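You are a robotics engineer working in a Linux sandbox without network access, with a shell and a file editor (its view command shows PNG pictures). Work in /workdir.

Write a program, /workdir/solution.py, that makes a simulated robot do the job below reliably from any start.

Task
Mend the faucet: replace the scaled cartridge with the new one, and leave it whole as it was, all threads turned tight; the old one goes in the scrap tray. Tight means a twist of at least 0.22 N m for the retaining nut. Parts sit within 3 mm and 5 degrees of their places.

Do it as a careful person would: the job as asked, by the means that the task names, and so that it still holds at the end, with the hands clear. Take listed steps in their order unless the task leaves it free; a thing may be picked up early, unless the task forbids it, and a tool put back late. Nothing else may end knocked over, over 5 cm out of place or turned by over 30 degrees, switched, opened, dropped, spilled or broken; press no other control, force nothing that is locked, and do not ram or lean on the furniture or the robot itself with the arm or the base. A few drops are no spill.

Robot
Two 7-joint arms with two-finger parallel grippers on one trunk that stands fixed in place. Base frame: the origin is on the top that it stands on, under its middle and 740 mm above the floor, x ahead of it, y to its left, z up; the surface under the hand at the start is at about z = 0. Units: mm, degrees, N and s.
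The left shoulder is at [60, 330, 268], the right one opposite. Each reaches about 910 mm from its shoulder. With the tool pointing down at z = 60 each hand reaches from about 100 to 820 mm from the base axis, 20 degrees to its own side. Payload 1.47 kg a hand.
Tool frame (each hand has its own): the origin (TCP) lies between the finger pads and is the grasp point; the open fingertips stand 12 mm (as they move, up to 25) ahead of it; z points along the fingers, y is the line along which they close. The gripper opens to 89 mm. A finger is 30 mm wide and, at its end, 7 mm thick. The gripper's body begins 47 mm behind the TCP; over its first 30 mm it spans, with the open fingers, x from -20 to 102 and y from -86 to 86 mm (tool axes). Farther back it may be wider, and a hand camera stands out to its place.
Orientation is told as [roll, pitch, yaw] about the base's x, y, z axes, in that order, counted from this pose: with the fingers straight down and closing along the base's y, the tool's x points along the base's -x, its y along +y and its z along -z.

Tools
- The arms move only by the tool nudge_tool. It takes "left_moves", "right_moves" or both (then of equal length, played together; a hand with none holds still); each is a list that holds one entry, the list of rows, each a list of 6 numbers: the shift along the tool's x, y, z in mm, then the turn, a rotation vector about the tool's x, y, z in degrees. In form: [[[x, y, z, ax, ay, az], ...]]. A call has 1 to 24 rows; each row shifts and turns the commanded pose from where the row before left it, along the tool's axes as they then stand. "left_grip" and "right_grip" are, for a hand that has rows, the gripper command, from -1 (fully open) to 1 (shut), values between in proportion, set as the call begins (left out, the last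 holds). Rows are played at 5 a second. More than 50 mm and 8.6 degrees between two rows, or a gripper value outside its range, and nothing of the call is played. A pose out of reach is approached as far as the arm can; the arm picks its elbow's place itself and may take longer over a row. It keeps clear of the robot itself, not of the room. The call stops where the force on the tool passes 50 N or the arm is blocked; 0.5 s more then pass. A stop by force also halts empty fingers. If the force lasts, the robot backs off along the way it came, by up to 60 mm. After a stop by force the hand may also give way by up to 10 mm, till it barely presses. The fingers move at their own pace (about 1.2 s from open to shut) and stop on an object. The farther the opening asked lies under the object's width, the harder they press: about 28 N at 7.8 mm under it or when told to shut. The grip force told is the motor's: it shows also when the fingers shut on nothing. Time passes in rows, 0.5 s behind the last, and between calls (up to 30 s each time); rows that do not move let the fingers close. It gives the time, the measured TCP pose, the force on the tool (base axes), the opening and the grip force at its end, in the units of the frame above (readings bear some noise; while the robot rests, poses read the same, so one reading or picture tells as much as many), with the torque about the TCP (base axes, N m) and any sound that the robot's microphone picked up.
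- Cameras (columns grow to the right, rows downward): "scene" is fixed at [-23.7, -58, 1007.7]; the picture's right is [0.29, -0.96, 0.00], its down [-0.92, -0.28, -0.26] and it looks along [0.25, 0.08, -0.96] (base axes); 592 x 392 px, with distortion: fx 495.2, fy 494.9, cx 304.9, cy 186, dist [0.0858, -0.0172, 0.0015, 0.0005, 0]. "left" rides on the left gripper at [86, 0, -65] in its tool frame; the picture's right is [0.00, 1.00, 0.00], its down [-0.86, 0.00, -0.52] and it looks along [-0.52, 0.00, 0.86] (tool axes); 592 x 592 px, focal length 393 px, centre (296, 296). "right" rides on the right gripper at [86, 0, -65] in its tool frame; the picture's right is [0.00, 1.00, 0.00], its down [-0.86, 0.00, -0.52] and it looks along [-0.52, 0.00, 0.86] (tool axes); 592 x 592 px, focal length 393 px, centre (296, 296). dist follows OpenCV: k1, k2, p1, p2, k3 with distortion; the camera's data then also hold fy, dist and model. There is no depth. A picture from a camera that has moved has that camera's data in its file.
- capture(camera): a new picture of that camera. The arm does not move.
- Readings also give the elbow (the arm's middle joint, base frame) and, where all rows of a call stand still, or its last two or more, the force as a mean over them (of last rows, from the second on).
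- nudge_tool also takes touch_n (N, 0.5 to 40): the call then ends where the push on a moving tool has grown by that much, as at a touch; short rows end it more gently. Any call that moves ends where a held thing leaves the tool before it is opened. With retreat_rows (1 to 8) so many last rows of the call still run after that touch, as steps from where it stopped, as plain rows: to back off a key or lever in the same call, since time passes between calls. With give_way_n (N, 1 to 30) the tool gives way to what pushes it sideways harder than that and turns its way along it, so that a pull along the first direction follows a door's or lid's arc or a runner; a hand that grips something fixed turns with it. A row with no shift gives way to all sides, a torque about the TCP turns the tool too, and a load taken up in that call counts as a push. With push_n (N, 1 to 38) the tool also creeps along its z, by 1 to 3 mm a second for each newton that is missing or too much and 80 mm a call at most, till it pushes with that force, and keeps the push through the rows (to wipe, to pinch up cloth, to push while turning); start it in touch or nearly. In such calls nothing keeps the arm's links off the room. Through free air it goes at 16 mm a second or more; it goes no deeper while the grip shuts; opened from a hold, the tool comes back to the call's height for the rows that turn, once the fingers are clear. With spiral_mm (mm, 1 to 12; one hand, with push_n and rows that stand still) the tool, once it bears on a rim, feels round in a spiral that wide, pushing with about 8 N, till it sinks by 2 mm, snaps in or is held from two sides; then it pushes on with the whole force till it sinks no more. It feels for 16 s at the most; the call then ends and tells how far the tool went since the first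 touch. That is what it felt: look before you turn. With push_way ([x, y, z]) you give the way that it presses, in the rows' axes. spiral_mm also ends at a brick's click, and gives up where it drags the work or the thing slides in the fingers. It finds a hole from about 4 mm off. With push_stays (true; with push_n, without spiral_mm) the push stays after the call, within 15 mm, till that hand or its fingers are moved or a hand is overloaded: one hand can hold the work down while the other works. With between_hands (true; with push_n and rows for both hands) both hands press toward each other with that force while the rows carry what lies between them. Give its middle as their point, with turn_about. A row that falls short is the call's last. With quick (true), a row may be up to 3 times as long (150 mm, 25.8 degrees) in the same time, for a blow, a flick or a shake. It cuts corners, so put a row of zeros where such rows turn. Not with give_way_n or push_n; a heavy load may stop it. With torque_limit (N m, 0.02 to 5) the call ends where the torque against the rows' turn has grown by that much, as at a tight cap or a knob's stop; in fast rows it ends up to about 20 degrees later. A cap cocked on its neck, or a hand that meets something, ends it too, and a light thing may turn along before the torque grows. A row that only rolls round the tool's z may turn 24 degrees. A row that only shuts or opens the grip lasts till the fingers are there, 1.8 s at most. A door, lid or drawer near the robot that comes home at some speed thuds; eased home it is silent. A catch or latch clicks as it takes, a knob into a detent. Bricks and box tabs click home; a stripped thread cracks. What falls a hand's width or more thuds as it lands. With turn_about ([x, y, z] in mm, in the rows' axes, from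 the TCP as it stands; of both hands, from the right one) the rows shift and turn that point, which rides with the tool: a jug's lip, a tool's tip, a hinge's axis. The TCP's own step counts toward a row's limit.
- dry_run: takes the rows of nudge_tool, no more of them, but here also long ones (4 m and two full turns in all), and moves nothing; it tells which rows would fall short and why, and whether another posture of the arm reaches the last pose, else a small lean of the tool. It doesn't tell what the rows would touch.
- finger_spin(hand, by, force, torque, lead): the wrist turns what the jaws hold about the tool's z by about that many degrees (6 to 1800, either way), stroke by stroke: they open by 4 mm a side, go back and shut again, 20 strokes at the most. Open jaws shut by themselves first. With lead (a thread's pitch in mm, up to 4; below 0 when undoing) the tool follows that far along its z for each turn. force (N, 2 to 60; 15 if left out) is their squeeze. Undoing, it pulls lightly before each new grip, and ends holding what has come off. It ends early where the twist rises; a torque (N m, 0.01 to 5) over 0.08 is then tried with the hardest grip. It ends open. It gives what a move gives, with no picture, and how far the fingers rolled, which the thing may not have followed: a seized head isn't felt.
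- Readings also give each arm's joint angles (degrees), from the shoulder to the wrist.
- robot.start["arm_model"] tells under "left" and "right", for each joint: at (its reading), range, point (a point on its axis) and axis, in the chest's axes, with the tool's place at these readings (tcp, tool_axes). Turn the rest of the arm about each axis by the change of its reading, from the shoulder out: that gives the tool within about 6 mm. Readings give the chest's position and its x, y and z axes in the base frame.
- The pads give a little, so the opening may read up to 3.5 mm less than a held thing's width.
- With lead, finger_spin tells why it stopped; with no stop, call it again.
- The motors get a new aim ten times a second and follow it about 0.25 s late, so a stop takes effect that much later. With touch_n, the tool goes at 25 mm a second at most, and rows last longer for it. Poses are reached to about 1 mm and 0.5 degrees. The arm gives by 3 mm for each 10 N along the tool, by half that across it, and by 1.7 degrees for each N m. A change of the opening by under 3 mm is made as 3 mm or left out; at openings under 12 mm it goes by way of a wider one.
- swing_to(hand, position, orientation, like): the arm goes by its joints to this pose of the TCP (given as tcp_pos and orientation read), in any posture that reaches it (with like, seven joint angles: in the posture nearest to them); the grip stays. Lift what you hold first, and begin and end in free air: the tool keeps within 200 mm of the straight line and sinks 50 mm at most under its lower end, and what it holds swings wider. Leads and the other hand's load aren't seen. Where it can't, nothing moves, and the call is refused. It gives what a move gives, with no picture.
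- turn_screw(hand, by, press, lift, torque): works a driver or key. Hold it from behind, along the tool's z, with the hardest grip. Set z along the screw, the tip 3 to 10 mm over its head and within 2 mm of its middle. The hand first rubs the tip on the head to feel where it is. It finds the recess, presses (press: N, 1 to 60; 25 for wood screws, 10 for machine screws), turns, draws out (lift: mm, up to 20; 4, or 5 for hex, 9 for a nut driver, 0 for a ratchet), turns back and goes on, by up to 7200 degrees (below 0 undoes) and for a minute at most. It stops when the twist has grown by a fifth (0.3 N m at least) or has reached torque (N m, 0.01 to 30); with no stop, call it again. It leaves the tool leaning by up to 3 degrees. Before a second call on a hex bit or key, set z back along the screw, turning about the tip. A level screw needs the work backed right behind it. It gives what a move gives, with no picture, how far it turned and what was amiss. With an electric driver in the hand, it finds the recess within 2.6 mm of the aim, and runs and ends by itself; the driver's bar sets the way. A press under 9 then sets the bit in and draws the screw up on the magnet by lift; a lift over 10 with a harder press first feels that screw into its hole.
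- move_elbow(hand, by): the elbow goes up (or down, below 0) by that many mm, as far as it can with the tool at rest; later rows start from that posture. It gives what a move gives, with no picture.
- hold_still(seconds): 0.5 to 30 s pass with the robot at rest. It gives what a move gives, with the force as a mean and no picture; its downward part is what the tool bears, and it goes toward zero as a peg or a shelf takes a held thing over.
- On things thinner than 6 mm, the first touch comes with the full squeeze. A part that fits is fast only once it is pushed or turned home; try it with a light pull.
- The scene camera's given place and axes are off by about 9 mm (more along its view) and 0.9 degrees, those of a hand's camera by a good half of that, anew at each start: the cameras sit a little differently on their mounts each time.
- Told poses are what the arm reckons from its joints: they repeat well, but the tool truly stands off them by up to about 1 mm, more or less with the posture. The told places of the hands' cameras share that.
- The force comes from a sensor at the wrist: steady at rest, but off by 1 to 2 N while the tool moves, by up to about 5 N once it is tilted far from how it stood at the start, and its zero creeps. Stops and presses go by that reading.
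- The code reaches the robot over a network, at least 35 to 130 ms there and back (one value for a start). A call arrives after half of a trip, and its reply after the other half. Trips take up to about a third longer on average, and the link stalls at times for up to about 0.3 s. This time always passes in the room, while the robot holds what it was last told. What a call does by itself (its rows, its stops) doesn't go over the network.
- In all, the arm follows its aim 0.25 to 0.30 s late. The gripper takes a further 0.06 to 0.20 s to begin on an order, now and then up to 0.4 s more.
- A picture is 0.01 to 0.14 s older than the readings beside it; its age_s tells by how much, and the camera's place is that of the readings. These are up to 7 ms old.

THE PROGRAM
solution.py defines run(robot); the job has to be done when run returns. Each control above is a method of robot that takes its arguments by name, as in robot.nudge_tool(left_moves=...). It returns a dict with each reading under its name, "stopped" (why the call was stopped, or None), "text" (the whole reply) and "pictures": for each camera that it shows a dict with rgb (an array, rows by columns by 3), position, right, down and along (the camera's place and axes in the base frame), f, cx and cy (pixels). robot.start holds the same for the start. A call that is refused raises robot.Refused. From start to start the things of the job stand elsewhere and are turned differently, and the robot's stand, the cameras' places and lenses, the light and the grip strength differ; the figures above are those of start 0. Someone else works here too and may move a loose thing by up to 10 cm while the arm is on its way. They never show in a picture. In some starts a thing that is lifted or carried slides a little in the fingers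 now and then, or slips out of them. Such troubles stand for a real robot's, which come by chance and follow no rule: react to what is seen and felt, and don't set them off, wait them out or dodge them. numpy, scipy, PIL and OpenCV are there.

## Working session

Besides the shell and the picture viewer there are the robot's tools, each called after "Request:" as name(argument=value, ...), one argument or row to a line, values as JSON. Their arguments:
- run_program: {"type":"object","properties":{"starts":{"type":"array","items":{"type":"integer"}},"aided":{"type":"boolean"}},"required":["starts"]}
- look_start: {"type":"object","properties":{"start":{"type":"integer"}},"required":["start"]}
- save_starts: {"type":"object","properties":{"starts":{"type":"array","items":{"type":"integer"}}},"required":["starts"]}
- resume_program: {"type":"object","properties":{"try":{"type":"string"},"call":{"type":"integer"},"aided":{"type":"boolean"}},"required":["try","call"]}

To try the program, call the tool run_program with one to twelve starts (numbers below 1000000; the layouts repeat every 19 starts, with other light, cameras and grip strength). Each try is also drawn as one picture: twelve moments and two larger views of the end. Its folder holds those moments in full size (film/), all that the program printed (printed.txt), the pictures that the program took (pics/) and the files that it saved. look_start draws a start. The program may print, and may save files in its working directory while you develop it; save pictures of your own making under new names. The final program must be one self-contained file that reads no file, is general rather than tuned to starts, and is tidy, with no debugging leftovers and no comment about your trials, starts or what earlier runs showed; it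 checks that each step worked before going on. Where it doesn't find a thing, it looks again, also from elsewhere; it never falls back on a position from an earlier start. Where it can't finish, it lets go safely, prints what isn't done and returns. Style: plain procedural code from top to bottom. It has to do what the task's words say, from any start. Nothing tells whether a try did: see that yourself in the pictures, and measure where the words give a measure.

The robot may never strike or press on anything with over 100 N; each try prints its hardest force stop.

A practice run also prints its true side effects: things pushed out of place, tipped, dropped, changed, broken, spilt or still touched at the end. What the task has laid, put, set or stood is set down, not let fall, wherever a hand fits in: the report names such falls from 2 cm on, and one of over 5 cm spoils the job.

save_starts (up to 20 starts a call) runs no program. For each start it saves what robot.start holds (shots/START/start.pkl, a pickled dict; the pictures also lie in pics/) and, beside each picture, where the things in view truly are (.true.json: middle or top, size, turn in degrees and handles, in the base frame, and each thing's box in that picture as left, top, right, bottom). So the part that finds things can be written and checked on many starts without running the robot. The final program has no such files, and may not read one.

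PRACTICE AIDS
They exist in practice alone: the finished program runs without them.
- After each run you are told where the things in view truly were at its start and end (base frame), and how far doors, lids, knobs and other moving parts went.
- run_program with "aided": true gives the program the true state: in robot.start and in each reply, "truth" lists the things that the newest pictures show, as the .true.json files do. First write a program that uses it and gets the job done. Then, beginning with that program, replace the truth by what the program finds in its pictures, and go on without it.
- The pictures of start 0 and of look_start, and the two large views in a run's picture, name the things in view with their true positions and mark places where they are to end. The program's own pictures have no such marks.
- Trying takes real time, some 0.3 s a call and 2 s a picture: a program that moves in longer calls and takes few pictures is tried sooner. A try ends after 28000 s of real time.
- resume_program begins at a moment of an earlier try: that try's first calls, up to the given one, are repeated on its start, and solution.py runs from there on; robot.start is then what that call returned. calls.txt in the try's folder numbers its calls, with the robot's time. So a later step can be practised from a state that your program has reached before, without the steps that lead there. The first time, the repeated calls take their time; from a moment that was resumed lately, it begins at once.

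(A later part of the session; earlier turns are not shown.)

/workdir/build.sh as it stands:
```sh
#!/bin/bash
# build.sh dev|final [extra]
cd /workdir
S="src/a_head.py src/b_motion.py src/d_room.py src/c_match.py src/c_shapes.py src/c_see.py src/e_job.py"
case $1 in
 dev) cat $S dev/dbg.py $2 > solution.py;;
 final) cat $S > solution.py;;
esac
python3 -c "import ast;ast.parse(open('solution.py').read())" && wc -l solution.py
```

```bash
cd /workdir; cat src/c_match.py src/c_see.py
```

```text
# ---------------------------------------------------------------- matching shapes to pictures
# A shape is a list of convex solids, each given as (corners, colour). It is matched by the
# direction of its visible edges and by the colour within its solids.

EDGE_BINS = 12
MAP_SCALE = 120
COLOURS = ['red', 'blue', 'brass', 'dark', 'grey', 'wood']


def disc(radius, *heights, corners=24):
    return np.array([(*(radius * unit(360 * k / corners)), z) for k in range(corners) for z in heights])


def box(xs, ys, zs):
    return np.array([(x, y, z) for x in xs for y in ys for z in zs], float)


def sculpt(solids, spacing):
    """Samples the edges and the insides of the solids."""
    samples, hulls = [], []
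    for index, (corners, colour) in enumerate(solids):
        hull = ConvexHull(corners)
        hulls.append(np.unique(hull.equations.round(5), axis=0))
        normals, size = hull.equations[:, :3], np.median(np.ptp(corners, axis=0))
        for facet, neighbours in enumerate(hull.neighbors):
            for opposite, neighbour in enumerate(neighbours):
                if neighbour > facet and normals[facet] @ normals[neighbour] < 0.999:
                    a, b = corners[np.delete(hull.simplices[facet], opposite)]
                    count = max(1, round(np.linalg.norm(b - a) / spacing))
                    samples += [(a + (k + 0.5) / count * (b - a), (b - a) / count, normals[facet], normals[neighbour],
                                 -1, -1, size) for k in range(count)]
        if colour:
            shares = np.random.default_rng(0).dirichlet(np.full(len(corners), 2 / len(corners)), 24)
            samples += [(point, UP, UP, -UP, COLOURS.index(colour), index, size) for point in shares @ corners]
    names = ('points', 'steps', 'face', 'other face', 'colour', 'solid', 'size')
    return dict(zip(names, map(np.array, zip(*samples))), hulls=hulls)


def in_sight(shape, eye):
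    """Which samples show from the eye, given in the shape's own frame."""
    rays = eye - shape['points']
    rays /= np.linalg.norm(rays, axis=1)[:, None]
    crease = (shape['face'] * shape['other face']).sum(1) < 0.7
    shows = crease | ((shape['face'] * rays).sum(1) * (shape['other face'] * rays).sum(1) < 0)
    for index, planes in enumerate(shape['hulls']):
        rates = rays @ planes[:, :3].T + 1e-9
        spans = -(shape['points'] @ planes[:, :3].T + planes[:, 3]) / rates
        chord = np.where(rates > 0, spans, np.inf).min(1) - np.where(rates < 0, spans, 0).max(1).clip(0)
        shows &= (chord < 0.05) | (shape['solid'] == index)
    return shows


def camera_of(picture, error):
    """The camera's place and its projection matrix, with its mounting error (shift, turn) taken in."""
    axes = np.array([picture['right'], picture['down'], picture['along']])
    eye = picture['position'] + error[:3] @ axes
    lens = np.array([[picture['f'], 0, picture['cx'] - 0.5], [0, picture['f'], picture['cy'] - 0.5], [0, 0, 1]])
    return eye, lens @ Rotation.from_rotvec(error[3:], degrees=True).as_matrix() @ axes


def camera_in(view):
    return camera_of(view['picture'], mounting[view['hand']])


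def project(camera, points):
    eye, matrix = camera
    rays = (points - eye) @ matrix.T
    return rays[..., :2] / np.maximum(rays[..., 2:], 1)


def feature_maps(rgb):
    """For each edge direction and each colour, a map from -1 (against) to 1 (for)."""
    image = np.log(cv2.GaussianBlur(rgb.astype(np.float32), (0, 0), 0.7) + 15)
    dx, dy = (cv2.Sobel(image, -1, *order, scale=0.125) for order in ((1, 0), (0, 1)))
    energy = (dx ** 2 + dy ** 2).sum(2)
    weight = 1 / (np.sqrt(energy) + 0.08) / (np.sqrt(energy) + 0.02)
    even, odd = (dy ** 2 - dx ** 2).sum(2) * weight, -2 * (dx * dy).sum(2) * weight
    for cos, sin in unit(np.arange(EDGE_BINS) * 360 / EDGE_BINS).astype(np.float32):
        yield even * cos + odd * sin
    red, green, blue = cv2.split(image)
    rosy, yellow = red - green, green - blue
    woody = (yellow > 0.12) & (yellow < 0.6) & (np.abs(rosy - 0.4 * yellow) < 0.15)
    usual_yellow, usual_light = (np.median(each[woody]) if woody.any() else 0 for each in (yellow, green))
    warmth = (rosy + yellow) / max(1.5 * usual_yellow, 0.3)
    tints = [(rosy - 0.7 * yellow - 0.2) / 0.15, (-0.25 - rosy - yellow) / 0.15, (yellow - usual_yellow - 0.2) / 0.12,
             (usual_light - green - 0.6) / 0.3, (0.55 - np.abs(warmth)) / 0.15,
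             np.minimum((warmth - 0.55) / 0.15, (0.2 - np.abs(rosy - 0.4 * yellow)) / 0.05)]
    for tint in tints:
        yield np.clip(tint, -1, 1).astype(np.float32)


def view_of(hand, picture):
    """The picture's feature maps from fine to coarse, blank where the fingers hide the room."""
    camera = camera_of(picture, mounting[hand])
    place, axes = measured(hand)
    free = np.zeros(picture['rgb'].shape[:2], np.uint8)
    free[2:-2, 2:-2] = 1
    opening = reading[hand + '_grip_width']
    for side in (-1, 1):
        finger = box((-18, 18), side * (opening / 2 + np.array([-3, 14])), fingertips(opening) + np.array([3, -50]))
        outline = project(camera, place + np.r_[finger, [(0, side * (opening / 2 + 45), -45)]] @ axes.T)
        cv2.fillConvexPoly(free, cv2.convexHull(outline.astype(np.int32)), 0)
    levels = [[] for _ in range(5)]
    for feature in feature_maps(picture['rgb']):
        feature = MAP_SCALE * feature * free
        for level in levels:
            level.append(np.pad(np.rint(feature[1:-1, 1:-1]).astype(np.int8), 1))
            feature = cv2.pyrDown(feature)
    return dict(hand=hand, picture=picture, levels=[np.array(level) for level in levels])


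def rate(view, shape, places, yaw, foot, coarseness):
    """How well the shape matches the view at each of the places, which lie close together."""
    eye, matrix = camera = camera_in(view)
    origin = np.r_[places.mean(0), foot]
    turn = Rotation.from_euler('z', yaw, degrees=True).as_matrix()
    shows = in_sight(shape, (eye - origin) @ turn) & (shape['size'] > coarseness)
    points, colours = origin + shape['points'][shows] @ turn.T, shape['colour'][shows]
    steps = project(camera, points + shape['steps'][shows] @ turn.T) - project(camera, points)
    channels = np.where(colours < 0, np.rint(bearing(steps) * EDGE_BINS / 180).astype(int) % EDGE_BINS,
                        EDGE_BINS + colours)
    lengths = np.linalg.norm(steps, axis=1) * (colours < 0)
    counts = np.bincount(colours + 1)[colours + 1]
    weights = lengths / max(lengths.sum(), 1e-9) + (colours >= 0) * 0.2 / np.maximum(counts, 10)
    rays = (points - eye) @ matrix.T
    level = int(np.clip(np.log2(coarseness * view['picture']['f'] / max(rays[:, 2].mean(), 1)), 0, 4))
    maps = view['levels'][level]
    rays = rays.T.astype(np.float32)[:, None] + (matrix[:, :2] @ (places - origin[:2]).T).astype(np.float32)[..., None]
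    scale = 1 / 2 ** level / np.maximum(rays[2], 1)
    columns = np.clip(rays[0] * scale + 0.5, 0, maps.shape[2] - 1).astype(np.int32)
    rows = np.clip(rays[1] * scale + 0.5, 0, maps.shape[1] - 1).astype(np.int32)
    values = maps.take((channels * maps.shape[1] + rows) * maps.shape[2] + columns)
    return values @ weights / max(weights.sum(), 1) / MAP_SCALE


def grid(middle, reach, step):
    offsets = step * np.arange(-(reach // step), reach // step + 1)
    return middle + np.stack(np.meshgrid(offsets, offsets), -1).reshape(-1, 2)


def scan(views, shape, places, yaws, foot, step):
    """The best score at each place and the yaw that gives it."""
    scores = np.zeros((len(yaws), len(places)))
    _, tiles = np.unique((places - places.min(0)) // max(90, 12 * step), axis=0, return_inverse=True)
    for tile in range(tiles.max() + 1):
        inside = tiles.ravel() == tile
        for row, yaw in zip(scores, yaws):
            row[inside] = np.mean([rate(view, shape, places[inside], yaw, foot, step) for view in views], 0)
    return scores.max(0), np.asarray(yaws, float)[scores.argmax(0)]


def fit(views, shape, foot, places, yaws, step, finest=0.2, tries=3):
    """The best (score, place, yaw) of the shape, from a scan over the places, refined step by step."""
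    scores, best_yaws = scan(views, shape, places, yaws, foot, step)
    results = []
    for _ in range(tries):
        best = scores.argmax()
        place, yaw = places[best], best_yaws[best]
        scores[distance(places, place) < 4 * step] = -9
        size, swing = step, yaws[1] - yaws[0] if len(yaws) > 1 else 0
        while size > finest:
            size, swing = size / 2, swing / 2
            near = grid(place, 3 * size, size)
            near_scores, near_yaws = scan(views, shape, near, np.unique(yaw + swing * np.arange(-2, 3)), foot, size)
            score, place, yaw = (each[near_scores.argmax()] for each in (near_scores, near, near_yaws))
        results.append((score, place, yaw))
    return max(results, key=lambda result: result[0])


# ---------------------------------------------------------------- finding things

def look(hand):
    return view_of(hand, robot.capture(camera=hand)['pictures'][hand])


def overview(spread):
    """Views straight down from high up, three by each hand."""
    views = []
    for hand in HANDS:
        retire(other(hand))
        place = lookout(hand) + (0, spread * SIDE[hand], 0)
        first = np.sign(wrist_roll(hand, *stop_of(aim[hand])[:2])) or 1
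        if not parts:
            go(hand, [shifted(hand, max(0, 400 - aim[hand][0][2]) * UP)])
        for roll in (90, 0, -90):
            travel(hand, (place, outward(hand, place) + first * roll, 31))
            views.append(look(hand))
    return views


def best_score(views, shape, place, yaw, foot):
    """The score in the view that shows the shape best."""
    return max(scan([view], shape, grid(place, 9, 1.5), [yaw], foot, 1.5)[0].max() for view in views)


def table(step):
    places = grid(np.array([300.0, 0.0]), 560, step)
    return places[np.abs(places[:, 0] - 300) < 380]


def in_the_open(places):
    """Leaves out the places at the robot's feet and behind the leaflet's front."""
    middle, back = room['leaflet']
    depth, across = turned(places - middle, -back).T
    at_feet = np.min([distance(places, foot) for foot in [np.zeros(2), *shoulder.values()]], 0) < 65
    return places[~at_feet & ((depth < -8) | (np.abs(across) > 215 + 0.3 * depth))]


def map_table(views):
    """Notes how far the bare wood reaches round each place, and the leaflet as the gap that it leaves in it."""
    columns, rows = np.meshgrid(*map(np.arange, MAP_SIZE))
    places = MAP_CORNER + MAP_CELL * np.dstack([columns, rows])
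    wood = np.max([cv2.remap(np.float32(view['levels'][2][EDGE_BINS + COLOURS.index('wood')]),
                             np.float32(project(camera_in(view), np.dstack([places, 0 * rows])) / 4),
                             None, cv2.INTER_LINEAR) for view in views], 0)
    wood = cv2.medianBlur(np.uint8(wood > 0.2 * MAP_SCALE), 3)
    wood[(0, -1), :] = wood[:, (0, -1)] = 0
    room['bare'] = MAP_CELL * cv2.distanceTransform(wood, cv2.DIST_L2, 5)
    fits = []
    for back in range(-110, 111, 2):
        depth, across = turned(grid(np.zeros(2), 60 * MAP_CELL, MAP_CELL), -back).T
        inside = (depth > 0) & (depth < 150) & (np.abs(across) < 210)
        margin = (depth > -25) & (depth < 150) & (np.abs(across) < 240) & ~inside
        pattern = (margin / margin.sum() - inside / inside.sum()).reshape(121, 121)
        scores = cv2.filter2D(np.float32(wood), -1, pattern, borderType=cv2.BORDER_CONSTANT).ravel()
        fits.append((scores.max(), places.reshape(-1, 2)[scores.argmax()], back))
    _, place, back = max(fits, key=lambda result: result[0])
    room['leaflet'] = fit(views, SHAPES['leaflet'], 0, grid(place, 42, 6), back + np.arange(-2, 3, 2), 6, finest=2)[1:]


def seated_yaw(kind):
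    """A cartridge's key points away from the spout, the lever along it."""
    return room['faucet'][1] + (180 if kind == 'cartridge' else 0)


def note_part(name, place, fitted):
    kind = name.split()[-1]
    parts[name] = dict(name=name, kind=kind, place=place, yaw=seated_yaw(kind), foot=PARTS[kind]['seat'] * fitted,
                       tip=0, fitted=fitted, lost=not fitted, fallen=False, missed=[])


def survey():
    """Finds the leaflet, the faucet, the tray and the new cartridge; gives the views."""
    wanted = [('faucet', 13, range(0, 360, 12)), ('tray', 20, range(0, 180, 20)), ('new cartridge', 7, [0])]
    views = []
    for spread in (0, 160):
        views += overview(spread)
        map_table(views)
        while wanted:
            name, step, yaws = wanted[0]
            _, place, yaw = fit(views, SHAPES[name], 0, in_the_open(table(step)), yaws, step, finest=2)
            if best_score(views, SHAPES[name], place, yaw, 0) < 0.3:
                break
            room[wanted.pop(0)[0]] = place, yaw
        if not wanted:
            break
    else:
        raise Trouble(f'the {wanted[0][0]} is not to be seen')
    note_part('new cartridge', room.pop('new cartridge')[0], fitted=False)
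    for name in ('lever', 'dome', 'nut', 'old cartridge'):
        note_part(name, room['faucet'][0], fitted=True)
    return views


def calibrate(views):
    """Finds the cameras' mounting errors and the faucet's axis from the lever's marks and the plate's screws."""
    place, yaw = room['faucet']
    names = ['marks'] + 4 * ['screw']
    spots = place + turned([(0, 0), (75, 45), (75, -45), (-75, 45), (-75, -45)], yaw - 20)
    feet, tops = [PARTS['lever']['seat']] + 4 * [PLATE_TOP], [131.1] + 4 * [PLATE_TOP + 1]
    sightings = []
    for view in views:
        for index, name in enumerate(names):
            score, spot, _ = fit([view], SHAPES[name], feet[index], grid(spots[index], 20, 1), [yaw], 1, 0.1, tries=1)
            if score > 0.55:
                sightings.append((view, index, project(camera_in(view), np.r_[spot, tops[index]])))

    def misses(unknown):
        errors = dict(zip(HANDS, unknown[:12].reshape(2, 6)))
        points = np.c_[spots + unknown[12:].reshape(-1, 2), tops]
        pixels = [project(camera_of(view['picture'], errors[view['hand']]), points[index]) - pixel
                  for view, index, pixel in sightings]
        return np.r_[np.ravel(pixels), unknown[:12] / np.tile(np.repeat([8, 0.8], 3), 2)]

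    rough = least_squares(misses, np.zeros(22), loss='soft_l1')
    result = least_squares(misses, rough.x, loss='cauchy')
    agree = np.linalg.norm(result.fun[:-12].reshape(-1, 2), axis=1) < 2
    if sum(good and index == 0 for good, (_, index, _) in zip(agree, sightings)) < 3:
        return False
    mounting.update(zip(HANDS, result.x[:12].reshape(2, 6)))
    axis = place + result.x[12:14]
    yaws = yaw + np.arange(-6, 6, 0.25)
    room['faucet'] = axis, scan(views[-4:], SHAPES['lever'], axis[None], yaws, feet[0], 0.5)[1][0]
    return True


def centre_on_faucet(hand, views):
    """Looks at the whole faucet from all round, and notes the parts in it."""
    for height in (184, 215):
        place = np.r_[room['faucet'][0], height]
        first = np.sign(wrist_roll(hand, *stop_of(aim[hand])[:2])) or 1
        for roll in (105, 35, -35, -105):
            travel(hand, (place, outward(hand, place) + first * roll, 0))
            views.append(look(hand))
        if calibrate(views):
            for part in parts.values():
                if part['fitted']:
                    note_part(part['name'], room['faucet'][0], fitted=True)
            return
    raise Trouble("the faucet's axis can not be made out")


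def views_round(hand, place):
    """Up to three views of the place from different sides."""
    views, sides = [], []
    blocks = obstacles()
    for each in (hand, other(hand)):
        balls = np.r_[hand_balls(FULLY_OPEN), load_balls(*held[each])] if each in held else hand_balls(FULLY_OPEN)
        headings = sorted(range(0, 360, 15), key=lambda heading: abs(wrap(heading - stop_of(aim[each])[1])))
        for tilt, heading in [(tilt, heading) for tilt in (0, 15, 31) for heading in headings]:
            axes = tool_axes(heading, tilt)
            stop = np.r_[place, 20] - axes @ MID_VIEW, heading, tilt
            if (len(views) < 3 and other(each) not in held and all(abs(wrap(heading - side)) > 85 for side in sides)
                    and clearance(balls, stop[0], axes, blocks) > 25 and abs(wrist_roll(each, *stop[:2])) < 130
                    and 220 < elbow_room(each, stop) < 700 and in_reach(each, [stop])):
                retire(other(each))
                with suppress(Stuck):
                    travel(each, stop, None if each in held else FULLY_OPEN)
                    views.append(look(each))
                    sides.append(heading)
    return views


def ground(places):
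    """The height of what bears a part at each of the places."""
    (faucet, faucet_yaw), (tray, tray_yaw) = room['faucet'], room['tray']
    on_plate = (np.abs(turned(places - faucet, 20 - faucet_yaw)) < (87, 57)).all(-1)
    in_tray = (np.abs(turned(places - tray, -tray_yaw)) < (62, 47)).all(-1)
    return np.where(on_plate, PLATE_TOP, np.where(in_tray, TRAY_FLOOR, 0))


def find(views, part, places):
    """Notes where and how the part lies among the places. False where the views don't show it."""
    places = in_the_open(places)
    for each in parts.values():
        if each is not part:
            places = places[distance(places, each['place']) > 28]
    if not views or not len(places):
        return False
    feet = ground(places)
    fits = [(*fit(views, lie['shape'], foot, places[feet == foot], lie['yaws'], 5, finest=0.6), foot, tip)
            for tip, lie in enumerate(LIES[part['name']]) for foot in np.unique(feet)]
    _, place, yaw, foot, tip = max(fits, key=lambda result: result[0])
    if best_score(views, LIES[part['name']][tip]['shape'], place, yaw, foot) < 0.33:
        return False
    part.update(place=place, foot=foot, tip=tip, fitted=False)
    if len(lie_of(part)['yaws']) > 1:
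        part['yaw'] = yaw
    return True


def find_key(views, part):
    """Notes which way an upright cartridge's key points. False where the views don't show it."""
    score, yaw = max(np.ravel(scan([view], SHAPES['key'], part['place'][None], range(0, 360, 3), part['foot'], 1)).tolist()
                     for view in views)
    if score > 0.44:
        part['yaw'] = yaw
    return score > 0.44


def search(hand, part):
    """Looks for a loose part round its last known place, then all over the table."""
    for attempt in range(3):
        views = views_round(hand, part['place'])
        if find(views, part, grid(part['place'], 200, 5)):
            if part['kind'] != 'cartridge' or part['tip'] or find_key(views, part):
                part['lost'] = False
                return
        elif attempt < 2:
            find(overview(160 * attempt), part, table(5))
    raise Trouble(f'the {part["name"]} is not to be found')


def sight(hand, part):
    """Makes the part's place and yaw exact from just above it. False where it is not there."""
    if part['fitted'] and part['kind'] != 'nut':
        return True
    views, shape = [look(hand)], lie_of(part)['shape']
    if part['fitted']:
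        part['yaw'] += wrap(scan(views, shape, part['place'][None], range(60), part['foot'], 1)[1][0] - part['yaw'], 60)
        return True
    yaws = part['yaw'] + (np.arange(-30, 31, 10) if len(lie_of(part)['yaws']) > 1 else np.zeros(1))
    score, place, yaw = fit(views, shape, part['foot'], grid(part['place'], 30, 2), yaws, 2, tries=1)
    if score < 0.33:
        return False
    moved, part['place'] = distance(place, part['place']) > 8, place
    if part['kind'] == 'cartridge' and not part['tip']:
        return find_key(views, part) or not moved
    part['yaw'] = yaw
    return True


def find_tray(views):
    if not views:
        return False
    _, place, yaw = fit(views, SHAPES['tray'], 0, grid(room['tray'][0], 130, 10), range(0, 180, 12), 10, finest=1)
    if best_score(views, SHAPES['tray'], place, yaw, 0) < 0.3:
        return False
    room['tray'] = place, yaw
    return True


def lever_error(hand):
    """By how much the fitted lever points off its first direction, as seen from above."""
    place, yaw = room['faucet']
    yaws = yaw + np.arange(-20, 20, 0.25)
    return scan([look(hand)], SHAPES['lever'], place[None], yaws, PARTS['lever']['seat'], 0.5)[1][0] - yaw
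```

```bash
cd /workdir; cat src/e_job.py
```

```text
# ---------------------------------------------------------------- taking and setting down

def grips_of(form, tilts):
    return [dict(turn=turn, tilt=tilt, hold=form['hold'] + 0.15 * abs(tilt), offset=form['offset'], width=form['width'],
                 opening=form['width'] + 21, fits=False) for turn in range(0, 360, form['period']) for tilt in tilts]


def fitting_grips(worker, part):
    """The grips with which the worker can put the part into the faucet, or pass it over where it is tipped."""
    return [dict(grip, fits=True) for grip in grips_of(lie_of(part), [0]) if part['tip'] or part['kind'] == 'nut'
            or abs(wrist_roll(worker, room['faucet'][0], seated_yaw(part['kind']) + grip['turn'])) < 130]


def shifting_grips(part, tilts):
    """The grips that serve only to move the part to a better place."""
    return grips_of(NECK if part['kind'] == 'cartridge' and not part['tip'] else lie_of(part), tilts)


def way_out(stop):
    """The stops by which a gripped part leaves the table; a leaning hand first draws it out sideways."""
    place, heading, tilt = stop
    aside = np.r_[-45 * np.sign(tilt) * unit(heading), 0]
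    return [(place + shift, heading, tilt) for shift in (5 * UP, 5 * UP + aside, 20 * UP + aside)]


def best_grip(hand, part, grips, least_gap):
    """The roomiest of the grips that the arm reaches, or None."""
    blocks = obstacles(without=['faucet' if part['fitted'] else part['name']])
    choices = []
    for grip in grips:
        stop = pick_stop(grip, part)
        way = [backed_off(stop, by)[0] for by in (0, 25, LOOK_FROM)]
        gap = clearance(hand_balls(grip['opening']), way, tool_axes(*stop[1:]), blocks).min()
        if grip['tilt'] and clearance(load_balls(dict(part, fallen=False), grip), way_out(stop)[1][0],
                                      tool_axes(*stop[1:]), blocks) < 0:
            continue
        roll = abs(wrist_roll(hand, stop[0], stop[1]))
        swing = abs(wrap(stop[1] - stop_of(aim[hand])[1]))
        folded = max(0, 220 - elbow_room(hand, way_out(stop)[-1]))
        misses = sum(abs(wrap(stop[1] - heading, 180)) < 25 for heading in part['missed'])
        if gap > least_gap and roll < 130:
            merit = min(gap, 20) - 0.04 * roll - 0.03 * swing - 0.1 * abs(grip['tilt']) - 0.3 * folded - 15 * misses
            choices.append((merit, grip, stop))
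    for _, grip, stop in sorted(choices, key=lambda choice: -choice[0])[:25]:
        if in_reach(hand, [backed_off(stop, 130), stop] + way_out(stop)):
            return grip
    return None


def choose_grip(worker, part):
    """The hand that takes the part, and its grip."""
    options = [(worker, fitting_grips(worker, part), 7)]
    if not part['fitted']:
        options += [(hand, shifting_grips(part, (0, -20, 20, -35, 35)), least_gap)
                    for least_gap in (7, 0, -6) for hand in (worker, other(worker))]
    for hand, grips, least_gap in options:
        retire(other(hand))
        grip = best_grip(hand, part, grips, least_gap)
        if grip:
            return hand, grip
    raise Trouble(f'no hand can get at the {part["name"]}')


def hover_over(worker, part):
    """Brings a hand before the part and sees it from there; gives that hand and its grip."""
    for _ in range(8):
        if part['lost']:
            search(worker, part)
        hand, grip = choose_grip(worker, part)
        expected = pick_stop(grip, part)
        travel(hand, backed_off(expected, LOOK_FROM), grip['opening'])
        part['lost'] = not sight(hand, part)
        found = pick_stop(grip, part)
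        if not part['lost'] and np.linalg.norm(found[0] - expected[0]) < 8 and abs(wrap(found[1] - expected[1])) < 12:
            return hand, grip
    raise Trouble(f'the {part["name"]} can not be pinned down')


def grasp(hand, part, grip):
    """Shuts the fingers on the part below them. False, with the hand back up, where that fails.

    A fallen part may lean on an edge, so the fingers go down beside it as far as they can."""
    stop = pick_stop(grip, part)
    feel = part['fallen'] and not part['fitted'] and grip['hold'] < 50
    settle(hand, backed_off(stop, LOOK_FROM - 12))
    arrived = ease_to(hand, pose_of(pick_stop(grip, dict(part, foot=0)) if feel else stop))
    if feel and not arrived:
        go(hand, [shifted(hand, (1.5 + fingertips(grip['width']) - fingertips(grip['opening'])) * UP)])
    if arrived or feel:
        set_jaws(hand, 0)
        if holds(hand, grip):
            held[hand] = part, grip
            part['missed'] = []
            return True
        set_jaws(hand, grip['opening'])
    go(hand, [backed_off(stop, LOOK_FROM)])
    part['missed'].append(stop[1])
    part['lost'] = not part['fitted'] or len(part['missed']) > 1
    return False


def lift(hand):
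    part, grip = held[hand]
    if part['fitted']:
        if part['kind'] == 'nut':
            unscrew(hand)
        under = [each['foot'] + PARTS[each['kind']]['height'] for each in parts.values()
                 if each['fitted'] and each is not part]
        rise = max(under + [BODY_TOP]) + 16 - part['foot']
        go(hand, [shifted(hand, 8 * UP)], step=3)
        go(hand, [shifted(hand, (rise - 8) * UP)], step=10)
        part['fitted'] = False
    else:
        place, heading, _ = stop_of(aim[hand])
        go(hand, way_out((place, heading, grip['tilt'])), step=10)


def release(hand):
    _, grip = held.pop(hand)
    set_jaws(hand, grip['opening'])
    go(hand, [backed_off(stop_of(aim[hand]), LOOK_FROM)], step=20)


def stand(hand, place, yaw, foot):
    """Lowers the held part till the table or the tray bears it. False, with it back up, where it meets something else."""
    part, grip = held[hand]
    stop = grip_stop(grip, place, yaw, foot)
    slack = ASKEW * part['fallen']
    travel(hand, (stop[0] + (22 + slack) * UP, *stop[1:]))
    if bear_down(hand, 4) > stop[0][2] + 16 + slack:
        go(hand, [shifted(hand, 25 * UP)], step=10)
        return False
    part.update(place=place, yaw=yaw, foot=foot, lost=part['lost'] or part['fallen'], fallen=False)
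    release(hand)
    return True


def set_aside(hand, worker):
    part, _ = held[hand]
    for _ in range(3):
        place, yaw = free_spot(hand, worker)
        if stand(hand, place, yaw, 0):
            return True
        cv2.circle(room['bare'], np.rint((place - MAP_CORNER) / MAP_CELL).astype(int), int(70 / MAP_CELL), 0, -1)
    raise Trouble(f'the {part["name"]} can not be set down')


def into_tray(hand, worker):
    part, grip = held[hand]
    for _ in range(4):
        middle, yaw = room['tray']
        blocks = obstacles()
        choices = []
        for offset in [ORIGIN] if part['tip'] else grid(ORIGIN, 1, 1) * (32, 16):
            place = middle + turned(offset, yaw)
            for heading in range(0, 360, 20):
                stop = grip_stop(grip, place, heading - grip['turn'], TRAY_FLOOR)
                gap = clearance(hand_balls(grip['opening']), stop[0], tool_axes(*stop[1:]), blocks)
                merit = (min(gap, 25) + 0.5 * min(elbow_room(hand, stop), 230) - 0.1 * np.linalg.norm(offset)
                         - 0.04 * abs(wrist_roll(hand, place, heading)))
                choices.append((merit, place, stop))
        place, stop = next(((place, stop) for _, place, stop in sorted(choices, key=lambda choice: -choice[0])[:60:2]
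                            if in_reach(hand, [backed_off(stop, 80), stop])), (None, None))
        if stop is None:
            raise Trouble('the tray is out of reach')
        travel(hand, backed_off(stop, 70))
        if not find_tray([look(hand)]) and not find_tray(views_round(hand, middle)):
            raise Trouble('the tray is not to be found')
        place = room['tray'][0] + turned(place - middle, wrap(room['tray'][1] - yaw, 180))
        if distance(room['tray'][0], middle) < 15 and stand(hand, place, stop[1] - grip['turn'], TRAY_FLOOR):
            return True
    raise Trouble('the old cartridge can not be set into the tray')


# ---------------------------------------------------------------- righting a tipped part

def easy_stop(hand, place):
    return place, -60.0 * SIDE[hand], 60.0


def drawn_back(pose, by):
    return pose[0] - by * pose[1][:, 2], pose[1]


def plan_passing(giver):
    """The other hand's grip on the part's top end, its pose in the giver's tool axes, and the giver's pose."""
    part, grip = held[giver]
    lie, hands = lie_of(part), (giver, other(giver))
    place, axes = pose_of(grip_stop(grip, ORIGIN, 0, 0))
    easy = np.concatenate([pose_of(easy_stop(hand, place))[1].T[::2] for hand in hands])
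    choices = []
    for taking in shifting_grips(dict(part, tip=0), [0]):
        upright = pose_of(grip_stop(taking, ORIGIN, 0, 0))
        shift, turn = (lie['origin'] + lie['axes'] @ upright[0] - place) @ axes, axes.T @ lie['axes'] @ upright[1]
        gaps = []
        for width in ('width', 'opening'):
            mine, theirs = hand_balls(grip[width]), hand_balls(taking[width])
            gaps.append((distance_matrix(mine[:, :3], shift + theirs[:, :3] @ turn.T) - mine[:, 3:] - theirs[:, 3]).min())
        both, strain = Rotation.align_vectors(easy, np.r_[np.eye(3)[::2], turn.T[::2]], weights=[1, 4, 1.1, 4])
        choices.append((min(*gaps, 10) - 3 * strain, taking, shift, turn, both.as_matrix()))
    _, taking, shift, turn, axes = max(choices, key=lambda choice: choice[0])
    for place in np.array([(x, 0, z) for z in range(280, 601, 20) for x in range(260, 481, 20)], float):
        poses = (place, axes), (place + axes @ shift, axes @ turn)
        if all(clearance(hand_balls(FULLY_OPEN), *drawn_back(pose, by), obstacles()) > 45
               and 260 < np.linalg.norm(drawn_back(pose, 247 + by)[0] - np.r_[shoulder[hand], 268]) < 560
               for hand, pose in zip(hands, poses) for by in (0, 80)):
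            return taking, (shift, turn), poses[0]
    raise Trouble(f'there is no room to turn the {part["name"]} over')


def pass_over(giver):
    """The other hand takes the tipped part by its top end, in the air. Gives the hand that then holds it."""
    taker = other(giver)
    part, grip = held[giver]
    taking, (shift, turn), (place, axes) = plan_passing(giver)
    waits = {giver: easy_stop(giver, drawn_back((place, axes), 80)[0]),
             taker: easy_stop(taker, drawn_back((place + axes @ shift, axes @ turn), 110)[0])}
    turned_away = []
    try:
        for hand in (giver, taker):
            travel(hand, waits[hand], taking['opening'] if hand == taker else None)
            turned_away.insert(0, hand)
            if not glide(hand, (waits[hand][0], axes @ turn if hand == taker else axes)):
                return giver
            note_drift(hand)
        glide(giver, (place, axes))
        place, axes = measured(giver)
        target = place + axes @ shift, axes @ turn
        glide(taker, drawn_back(target, 40))
        note_drift(taker)
        ease_to(taker, target)
        if np.linalg.norm(measured(taker)[0] - target[0]) < 4:
            set_jaws(taker, 0)
            if holds(taker, taking):
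                held[taker] = held.pop(giver)[0], taking
                part.update(tip=0, lost=True)
        empty, opening = (giver, grip['opening']) if taker in held else (taker, taking['opening'])
        set_jaws(empty, opening)
        glide(empty, (waits[empty][0], aim[empty][1]), step=12)
        return other(empty)
    finally:
        for hand in turned_away:
            with suppress(Dropped):
                glide(hand, (waits[hand][0], aim[hand][1]))
            with suppress(Dropped):
                glide(hand, pose_of(waits[hand]))


# ---------------------------------------------------------------- work at the faucet

def roll_by(hand, angle, rate, rise=0.0, **options):
    """Turns the hand about the faucet's axis, counter-clockwise for angles above 0."""
    place, heading, _ = stop_of(aim[hand])
    shares = np.linspace(0, 1, int(np.ceil(abs(angle) / rate)) + 1)[1:]
    return play(hand, [(place + share * rise * UP, tool_axes(heading + share * angle, 0)) for share in shares], **options)


def regrip_nut(hand, toward, height):
    """Lets the nut go, winds the wrist by whole flats up to that roll and grips again."""
    part, grip = held.pop(hand)
    place, heading, _ = stop_of(aim[hand])
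    angle = 60 * np.trunc((toward - wrist_roll(hand, place, heading)) / 60)
    set_jaws(hand, 46)
    roll_by(hand, angle, 20)
    settle(hand, (np.r_[room['faucet'][0], height], heading + angle, 0))
    set_jaws(hand, 0)
    held[hand] = part, grip


def is_fast(hand):
    """Whether the held part resists a light pull."""
    stop = stop_of(aim[hand])
    play(hand, path(hand, [(stop[0] + 4 * UP, *stop[1:])], step=2))
    fast = upward_force(hand) < -2.8
    play(hand, path(hand, [stop]))
    return fast


def unscrew(hand):
    """Turns the nut up by half turns, under a light pull, till it comes away."""
    height = aim[hand][0][2]
    for stroke in range(12):
        regrip_nut(hand, -110, height + min(stroke / 2, THREAD_TURNS) * THREAD_PITCH)
        go(hand, [shifted(hand, 1.5 * UP)])
        roll_by(hand, 180, 15, THREAD_PITCH / 2)
        if not is_fast(hand):
            return
    raise Trouble('the retaining nut does not come off')


def twist(hand, samples):
    """The mean torque against tightening."""
    torques = []
    for _ in range(samples):
        reading.update(robot.hold_still(seconds=0.5))
        torques.append(reading[hand + '_ft_torque'][2])
    return float(np.mean(torques))


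def tighten(hand, zero):
    """Turns the seated nut in small steps until the measured twist is enough."""
    for _ in range(16):
        roll_by(hand, -2, 2)
        torque = twist(hand, 3) - zero
        if torque > NUT_TWIST - 0.05:
            torque = twist(hand, 12) - zero
        slipping = reading[hand + '_grip_width'] > PARTS['nut']['width'] + 1
        if torque > NUT_TWIST or slipping and torque > 0.27:
            print(f'The nut is turned with {torque:.2f} N m.')
            roll_by(hand, 2, 2)
            return True
        if slipping:
            break
    return False


def screw_on(hand, zero):
    """Turns the nut down its thread and tight. False where it does not take the thread."""
    lowest = PARTS['nut']['seat'] + PARTS['nut']['hold']
    turns = 0.0
    for _ in range(30):
        roll = wrist_roll(hand, *stop_of(aim[hand])[:2])
        if roll < -65:
            if turns > 3.4 and not is_fast(hand):
                break
            regrip_nut(hand, 110, lowest + max(0, THREAD_TURNS - turns) * THREAD_PITCH)
            continue
        stroke = min(roll + 100, 180)
        free = roll_by(hand, -stroke, 12, -2 * THREAD_PITCH * stroke / 360, torque_limit=0.14)
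        turns += (roll - wrist_roll(hand, *stop_of(aim[hand])[:2])) / 360
        if not free and (twist(hand, 3) - zero > 0.04 or turns > 2.7) and tighten(hand, zero):
            return True
    return False


def press_top(hand, part, force):
    """Pushes the part home with the fingertips. False where its top then stands too high."""
    form = PARTS[part['kind']]
    opening = 23
    level = form['seat'] + form['height'] + fingertips(opening)
    heading = stop_of(aim[hand])[1]
    set_jaws(hand, opening)
    settle(hand, (np.r_[room['faucet'][0], level + 10], heading, 0))
    bear_down(hand, 5)
    high = bear_down(hand, force) - level
    go(hand, [(np.r_[room['faucet'][0], level + 30], heading, 0)], step=15)
    return high < 2.0


def is_home(hand, part):
    """Presses the part that was just let go, and tells whether it sits as it should."""
    if part['kind'] == 'cartridge':
        return True
    if part['kind'] == 'nut':
        return press_top(hand, part, 5)
    if not any(press_top(hand, part, force) and 'snap' in heard for force in (30, 36)):
        return False
    if part['kind'] == 'dome':
        return True
    set_jaws(hand, FULLY_OPEN)
    error = lever_error(hand)
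    part['yaw'] = seated_yaw('lever') + error
    return abs(error) < 3.2


def into_faucet(hand, worker):
    """Fits the held part. False where it is not home; it then lies on the table or loosely on the faucet."""
    part, grip = held[hand]
    form = PARTS[part['kind']]
    place, yaw = room['faucet'][0], seated_yaw(part['kind'])
    if part['kind'] == 'nut':
        yaw = outward(hand, place) + 90 - grip['turn']
    seat = grip_stop(grip, place, yaw, form['seat'])
    top = max([each['foot'] + PARTS[each['kind']]['height'] for each in parts.values() if each['fitted']] + [BODY_TOP])
    above = backed_off(seat, top + 16 - form['seat'])
    travel(hand, above)
    settle(hand, above)
    heard.clear()
    zero = twist(hand, 3) if part['kind'] == 'nut' else 0
    limit = seat[0][2] + (13 if part['kind'] == 'nut' else 9)
    height = bear_down(hand, 6)
    if height > limit:
        height = bear_down(hand, 9, spiral_mm=4)
    if height > limit or part['kind'] == 'nut' and not screw_on(hand, zero):
        go(hand, [shifted(hand, (above[0][2] - aim[hand][0][2]) * UP)], step=10)
        set_aside(hand, worker)
        return False
    part.update(place=place, yaw=stop_of(aim[hand])[1] - grip['turn'], foot=form['seat'], fitted=True)
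    release(hand)
    part['fallen'] = not is_home(hand, part)
    return not part['fallen']


def take(worker, part):
    """The hand that has lifted the part, or None."""
    hand, grip = hover_over(worker, part)
    if not grasp(hand, part, grip):
        return None
    lift(hand)
    return hand


def shift_part(worker, name, deliver):
    """Takes the part and delivers it. One that is badly held or tipped goes by way of the table."""
    part = parts[name]
    for _ in range(16):
        try:
            hand = next(iter(held), None) or take(worker, part)
            if hand is None:
                continue
            fits = held[hand][1]['fits']
            if deliver is set_aside or fits and (deliver is into_tray or not part['fallen'] and not part['tip']):
                if deliver(hand, worker):
                    return
                continue
            if fits and part['tip'] and not part['fallen']:
                hand = pass_over(hand)
                retire(other(hand))
            if hand in held:
                set_aside(hand, worker)
        except (Dropped, Stuck) as mishap:
            print(f'Beginning anew: {mishap}.')
            for hand in HANDS:
                if hand in held and part['fitted']:
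                    release(hand)
                if isinstance(mishap, Stuck):
                    retire(hand)
                elif aim[hand][0][2] < 250:
                    go(hand, [shifted(hand, 60 * UP)], opening=45)
    raise Trouble(f'the {name} does not get to its place')


def let_go_safely(hand):
    """Lowers what the hand holds onto whatever is beneath and lifts the hand away."""
    try:
        if hand in held:
            bear_down(hand, 5)
            release(hand)
    except (Trouble, robot.Refused):
        held.pop(hand, None)
    try:
        retire(hand)
    except (Trouble, robot.Refused):
        print(f'The {hand} hand could not be lifted away.')


STEPS = [('take the lever off', 'lever', set_aside),
         ('take the dome cover off', 'dome', set_aside),
         ('unscrew the retaining nut', 'nut', set_aside),
         ('put the old cartridge into the tray', 'old cartridge', into_tray),
         ('put the new cartridge in', 'new cartridge', into_faucet),
         ('screw the retaining nut tight', 'nut', into_faucet),
         ('put the dome cover on', 'dome', into_faucet),
         ('put the lever on', 'lever', into_faucet)]


def run(the_robot):
    global robot
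    robot = the_robot
    reading.update(robot.start)
    for hand in HANDS:
        aim[hand] = measured(hand)
        shoulder[hand] = np.array(robot.start['arm_model'][hand]['point'][0][:2])
        rest_side[hand] = outward(hand, aim[hand][0])
        mounting[hand] = np.zeros(6)
    steps = list(STEPS)
    try:
        views = survey()
        worker = 'left' if room['faucet'][0][1] > -25 else 'right'
        centre_on_faucet(worker, views)
        del views
        while steps:
            shift_part(worker, *steps[0][1:])
            steps.pop(0)
        print('The faucet is mended.')
    except (Trouble, robot.Refused) as trouble:
        print(f'Giving up: {trouble}. Not done: ' + '; '.join(step[0] for step in steps))
    for hand in HANDS:
        let_go_safely(hand)
```

```bash
cd /workdir; cat dev/dbg.py dev/chaos.py dev/t1.py dev/summ.py dev/finds.py dev/vlib.py dev/v10.py dev/ed.py dev/x1.py; ls runs | tail -30
```

```text
import pickle, sys, traceback, time
_N = [0]
def log(*a):
    with open('log.txt', 'a') as f: print(*a, file=f)
def _stack():
    return [x.name for x in traceback.extract_stack()[:-2] if x.filename == __file__ and x.name not in ('run', 'play', 'go', '<genexpr>', '<lambda>', 'shift_part', 'w', 'f')]
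def _p(p): return (p['name'], p['place'].round(1).tolist(), round(float(p['yaw'])), float(p['foot']), p['tip'])
def _wrap(name):
    g = globals()[name]
    def w(*a, **k):
        t = time.process_time(); r = g(*a, **k)
        log('   ##', name, r if isinstance(r, (bool, np.bool_)) else round(float(r), 2) if name in ('best_score', 'lever_error') else '', [_p(x) for x in a if isinstance(x, dict) and 'fitted' in x] or '',
            {k: (v[0].round(1).tolist(), round(float(v[1]), 1)) for k, v in room.items() if k != 'bare'} if name in ('survey', 'calibrate', 'find_tray') else '',
            {h: m.round(1).tolist() for h, m in mounting.items()} if name == 'calibrate' else '', 'cpu %.1f' % (time.process_time() - t))
        return r
    globals()[name] = w
for _n in ('survey', 'calibrate', 'find', 'find_key', 'sight', 'find_tray', 'best_score', 'grasp', 'lever_error'): _wrap(_n)
class _Spy:
    def __init__(s, r): s.r = r; s.start = r.start; s.Refused = r.Refused; s.n = 0
    def __getattr__(s, k):
        def f(**kw):
            st = _stack()
            try: r = getattr(s.r, k)(**kw)
            except s.r.Refused as e:
                log('REFUSED', k, e); raise
            s.n += 1
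            if k == 'capture':
                _N[0] += 1; cam = kw['camera']; name = st[-2] if len(st) > 1 else 'x'
                pickle.dump(dict(pic=r['pictures'][cam], hand=cam, r={k: v for k, v in reading.items() if k not in ('pictures', 'truth')}, truth=r.get('truth'),
                     parts={k: dict(v) for k, v in parts.items()}, room={k: v for k, v in room.items()}, mounting=dict(mounting), held={h: (p['name'], g) for h, (p, g) in held.items()}), open(f'p{_N[0]:02d}_{name}.pkl', 'wb'))
                log(s.n, '   snap', _N[0], name, [(o['name'], o['centre'][:2], o['foot_top_z'][0], o['yaw'], o['tilt']) for o in r.get('truth') or [] if 'centre' in o and o['name'] not in ('leaflet', 'scrap tray')] if name not in ('overview', 'centre_on_faucet') else '')
                return r
            if k == 'dry_run':
                if 'fall short' in r['text']: log(s.n, '   dry', '/'.join(x for x in st if x not in ('can_follow',))[-40:], r['text'][:150].replace('\n', ' '))
                return r
            h = kw.get('hand') or ('left' if 'left_moves' in kw else 'right' if 'right_moves' in kw else s.h); s.h = h
            o = {a: b for a, b in kw.items() if 'moves' not in a and a not in ('push_way', 'hand', 'seconds', 'position', 'orientation', 'like')}
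            if k == 'hold_still': log(s.n, '     T', r[h + '_ft_torque'][2], r[h + '_grip_width']); return r
            log(s.n, 't%.0f' % r['time'], '/'.join(st[-3:]), h[0], r[h + '_tcp_pos'], 'o', r[h + '_orientation'], 'F', r[h + '_force'], 'Tz', r[h + '_ft_torque'][2], 'w', r[h + '_grip_width'], 'q', [int(v) for v in r[h + '_joint angles']], {a.replace(h + '_', ''): round(b, 2) for a, b in o.items()} or '')
            for l in r['text'].split('\n'):
                if not l.startswith(('time', 'left_', 'right_', 'chest', 'left joints', 'right joints')): log('   >>', l[:200])
            return r
        return f
_run = run
def run(r):
    _run(_Spy(r))

# practice only: lets parts fall on purpose
_lift = lift
_rng = []
_done = set()
def lift(hand):
    _lift(hand)
    part, grip = held[hand]
    if not _rng: _rng.append(np.random.default_rng(int(abs(mounting['left']).sum() * 1e6)))
    rng = _rng[0]
    if part['name'] in _done or part['name'] not in TUMBLE: return
    _done.add(part['name'])
    places = grid(room['faucet'][0], 300, 20); places = places[(bare(places) > 60) & (places[:, 0] > 150)]
    balls = np.r_[hand_balls(FULLY_OPEN), load_balls(part, grip)]
    for _ in range(3000):
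        place = places[rng.integers(len(places))]; heading = outward(hand, place) + rng.uniform(-100, 100); tilt = rng.choice(TILTS)
        stop = np.r_[place, 105 + max(0, tilt - 90) * 3.5], heading, tilt
        if clearance(balls, stop[0], tool_axes(heading, tilt), obstacles()) > 25 and 250 < elbow_room(hand, stop) < 560 and in_reach(hand, [stop]):
            travel(hand, (stop[0] + 100 * UP, heading, tilt)); go(hand, [stop])
            log('   ## TUMBLE', part['name'], stop)
            set_jaws(hand, FULLY_OPEN)
    log('   ## NO TUMBLE')
TUMBLE = ('lever', 'dome', 'nut', 'old cartridge', 'new cartridge'); TILTS = (70, 90, 110)
import sys,glob,re,os
for d in sorted(glob.glob(f'runs/{sys.argv[1]}_start*')):
    if not os.path.exists(d+'/log.txt'): continue
    L=open(d+'/log.txt').read().split('\n')
    out=[];last=None
    for l in L:
        m=re.match(r'\d+ t\d+ (\S+) ([lr]) \[(\S+), (\S+), (\S+)\]',l)
        if m:
            if last and 'bear_down' in last[0] and 'bear_down' not in m[1]: out.append(last[0].split('/')[-2][:2]+'%.0f'%last[1])
            last=(m[1],float(m[5])); h=m[2]
        elif '## grasp' in l: out.append(('' if 'True' in l else '!')+h.upper()+':'+re.search(r"\('(\w+)",l)[1])
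        elif '## sight False' in l: out.append('UNSEEN')
        elif '## find ' in l: out.append('find'+('' if 'True' in l else '!'))
        elif '## find_key False' in l: out.append('nokey')
        elif 'heard' in l: out.append('*'+l.split()[-1][:2])
        elif 'spiral' in l and '>>' in l: out.append('SPIRAL')
        elif 'left the tool' in l: out.append('DROP')
        elif 'out of reach' in l: out.append('OOR')
    print(d.split('start')[1],int(d.split('start')[1])%19,' '.join(out))
import sys,glob,re,ast
TN = {'lever': 'faucet lever', 'dome': 'dome cover', 'nut': 'retaining nut', 'old cartridge': 'scaled cartridge', 'new cartridge': 'cartridge'}
for d in sorted(glob.glob(f'runs/{sys.argv[1]}_start*')):
    T={}; last=None; sc=''; snaps=[]
    for l in open(d+'/log.txt'):
        m=re.match(r'\d+ +snap (\d+) (\w+) (\[.*\])?',l)
        if m:
            snaps.append(m[1])
            if m[3]:
                for o in ast.literal_eval(m[3]): T[o[0]]=o[1:]
        if '## best_score' in l: sc=l.split()[2]
        m=re.match(r' +## find (\w+) (\[.*\])',l)
        if m:
            p=ast.literal_eval(m[2])[0]; t=T.get(TN[p[0]])
            key=(p[0],m[1],p[4],round(p[1][0]/5),round(p[1][1]/5))
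            if key!=last: print(d[-3:],'p'+snaps[-1],m[1][0],sc,p[0][:5],p[1],p[2],int(p[3]),'tip',p[4],'| true',t)
            last=key
import sys,glob,pickle,time,os
sys.path.insert(0,'/workdir/dev')
from scipy.spatial import ConvexHull
from scipy.optimize import least_squares
for n in ('a_head','b_motion','d_room','c_match','c_shapes','c_see','e_job'):
    if os.path.exists(f'/workdir/src/{n}.py'): exec(compile(open(f'/workdir/src/{n}.py').read(),n,'exec'))
mounting.update({h:np.zeros(6) for h in HANDS})
import crop as CR
TN = {'lever': 'faucet lever', 'dome': 'dome cover', 'nut': 'retaining nut', 'old cartridge': 'scaled cartridge', 'new cartridge': 'cartridge'}
def tpose(name,T):
    o=next((o for o in T if o['name']==TN[name]),None)
    if o is None: return None
    c = np.array(o['centre'][:2], float); yaw = o['yaw']
    if name == 'lever': c = c - 33.5 * unit(yaw)
    if 'cartridge' in name: c = c + 1.0 * unit(yaw); yaw += 180
    return c, yaw, o['foot_top_z'][0]
def load(f):
    s=pickle.load(open(f,'rb')); reading.update(s['r']); s['view']=view_of(s['hand'],s['pic']); return s
def overlay(view,shape,place,yaw,foot,half=40,size=400,zc=12,label=''):
    cam=camera_of(view['picture'],mounting[view['hand']]); o=np.r_[place,foot]
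    R=Rotation.from_euler('z',yaw,degrees=True).as_matrix(); sh=in_sight(shape,(cam[0]-o)@R)
    c=project(cam,o+zc*UP); k=393*half/((o+zc*UP-cam[0])@cam[1][2]); s=2*k/size
    im=cv2.warpAffine(view['picture']['rgb'][:,:,::-1],np.array([[s,0,c[0]-k],[0,s,c[1]-k]]),(size,size),flags=cv2.WARP_INVERSE_MAP|cv2.INTER_CUBIC)
    for p,col in zip((project(cam,o+shape['points'][sh]@R.T)-c+k)/s,shape['colour'][sh]):
        if col<0: cv2.circle(im,(int(round(p[0])),int(round(p[1]))),1,(0,255,0),-1)
    cv2.putText(im,label,(3,14),0,0.45,(0,0,255),1)
    return im
exec(open('/workdir/dev/vlib.py').read())
rows=[]
for run,ps,name,place,yaw,tip in eval(sys.argv[1]):
    row=[]
    for p in ps:
        s=load(glob.glob(f'runs/{run}/p{p:02d}_*.pkl')[0]); mounting.update(s['mounting'])
        h=60 if name=='lever' else 40
        row.append(overlay(s['view'],LIES[name][tip]['shape'],np.array(place),yaw,0,half=h,size=260,label=f'{run[-3:]} p{p} {name}') if len(sys.argv)>2 else overlay(s['view'],SHAPES['screw'],np.array(place),yaw,0,half=h,size=260,label=f'{run[-3:]} p{p} {name}'))
    rows.append(np.hstack(row))
rows+= [np.zeros_like(rows[0])]*(len(rows)%2)
cv2.imwrite('/tmp/v.png',np.vstack([np.hstack(rows[i:i+2]) for i in range(0,len(rows),2)]))
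def sub(f,a,b,c=1):
    s=open(f).read(); assert a in s,(f,a); open(f,'w').write(s.replace(a,b) if c==0 else s.replace(a,b,c))
def between(f,a,b,new):
    s=open(f).read(); i=s.index(a); j=s.index(b,i+1) if b else len(s); open(f,'w').write(s[:i]+new+s[j:])
A,B,C,D,E=['/workdir/src/'+n for n in ('a_head.py','b_motion.py','c_see.py','d_room.py','e_job.py')]

def run(r):
    global robot
    robot = _Spy(r); reading.update(r.start)
    for hand in HANDS:
        aim[hand] = measured(hand); mounting[hand] = np.zeros(6)
    shoulder.update(left=np.array([60., 330]), right=np.array([60., -330]))
    h = 'right'; room['faucet'] = np.array([285.3, -210.6]), 335
    def snap(): 
        t = robot.r.capture(camera=h)['truth']; log('TRUTH', [(o['name'], o['centre'], o['foot_top_z'], o['yaw'], o['tilt']) for o in t if 'nut' in o['name'] or 'scaled' in o['name']])
    _, heading, _ = stop_of(aim[h])
    settle(h, (np.array([285.3, -210.6, 140]), heading - 7, 0))
    ease_to(h, (np.array([285.3, -210.6, 120]), heading - 7, 0))
    set_jaws(h, 0); snap()
    log('FAST', is_fast(h))
    for k in range(3):
        go(h, [shifted(h, 2 * UP)]); 
        roll_by(h, 30, 10); log('F', upward_force(h)); snap()
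024_start127
024_start128
024_start131
024_start132
025_start114
026_start134
026_start135
026_start136
026_start137
026_start138
026_start139
026_start140
026_start141
026_start142
026_start143
026_start144
026_start145
027_start143
028_start134
028_start135
028_start136
028_start137
028_start138
028_start139
028_start140
028_start141
028_start142
028_start143
028_start144
028_start145
```

```bash
cd /workdir; cp -r src dev/bak/src_028; ./build.sh dev; grep -c TUMBLE solution.py; du -sh runs; df -h /workdir | tail -1
```

```text
1460 solution.py
0
2.3G	runs
/dev/vda        252G  3.9G   78G   5% /
```

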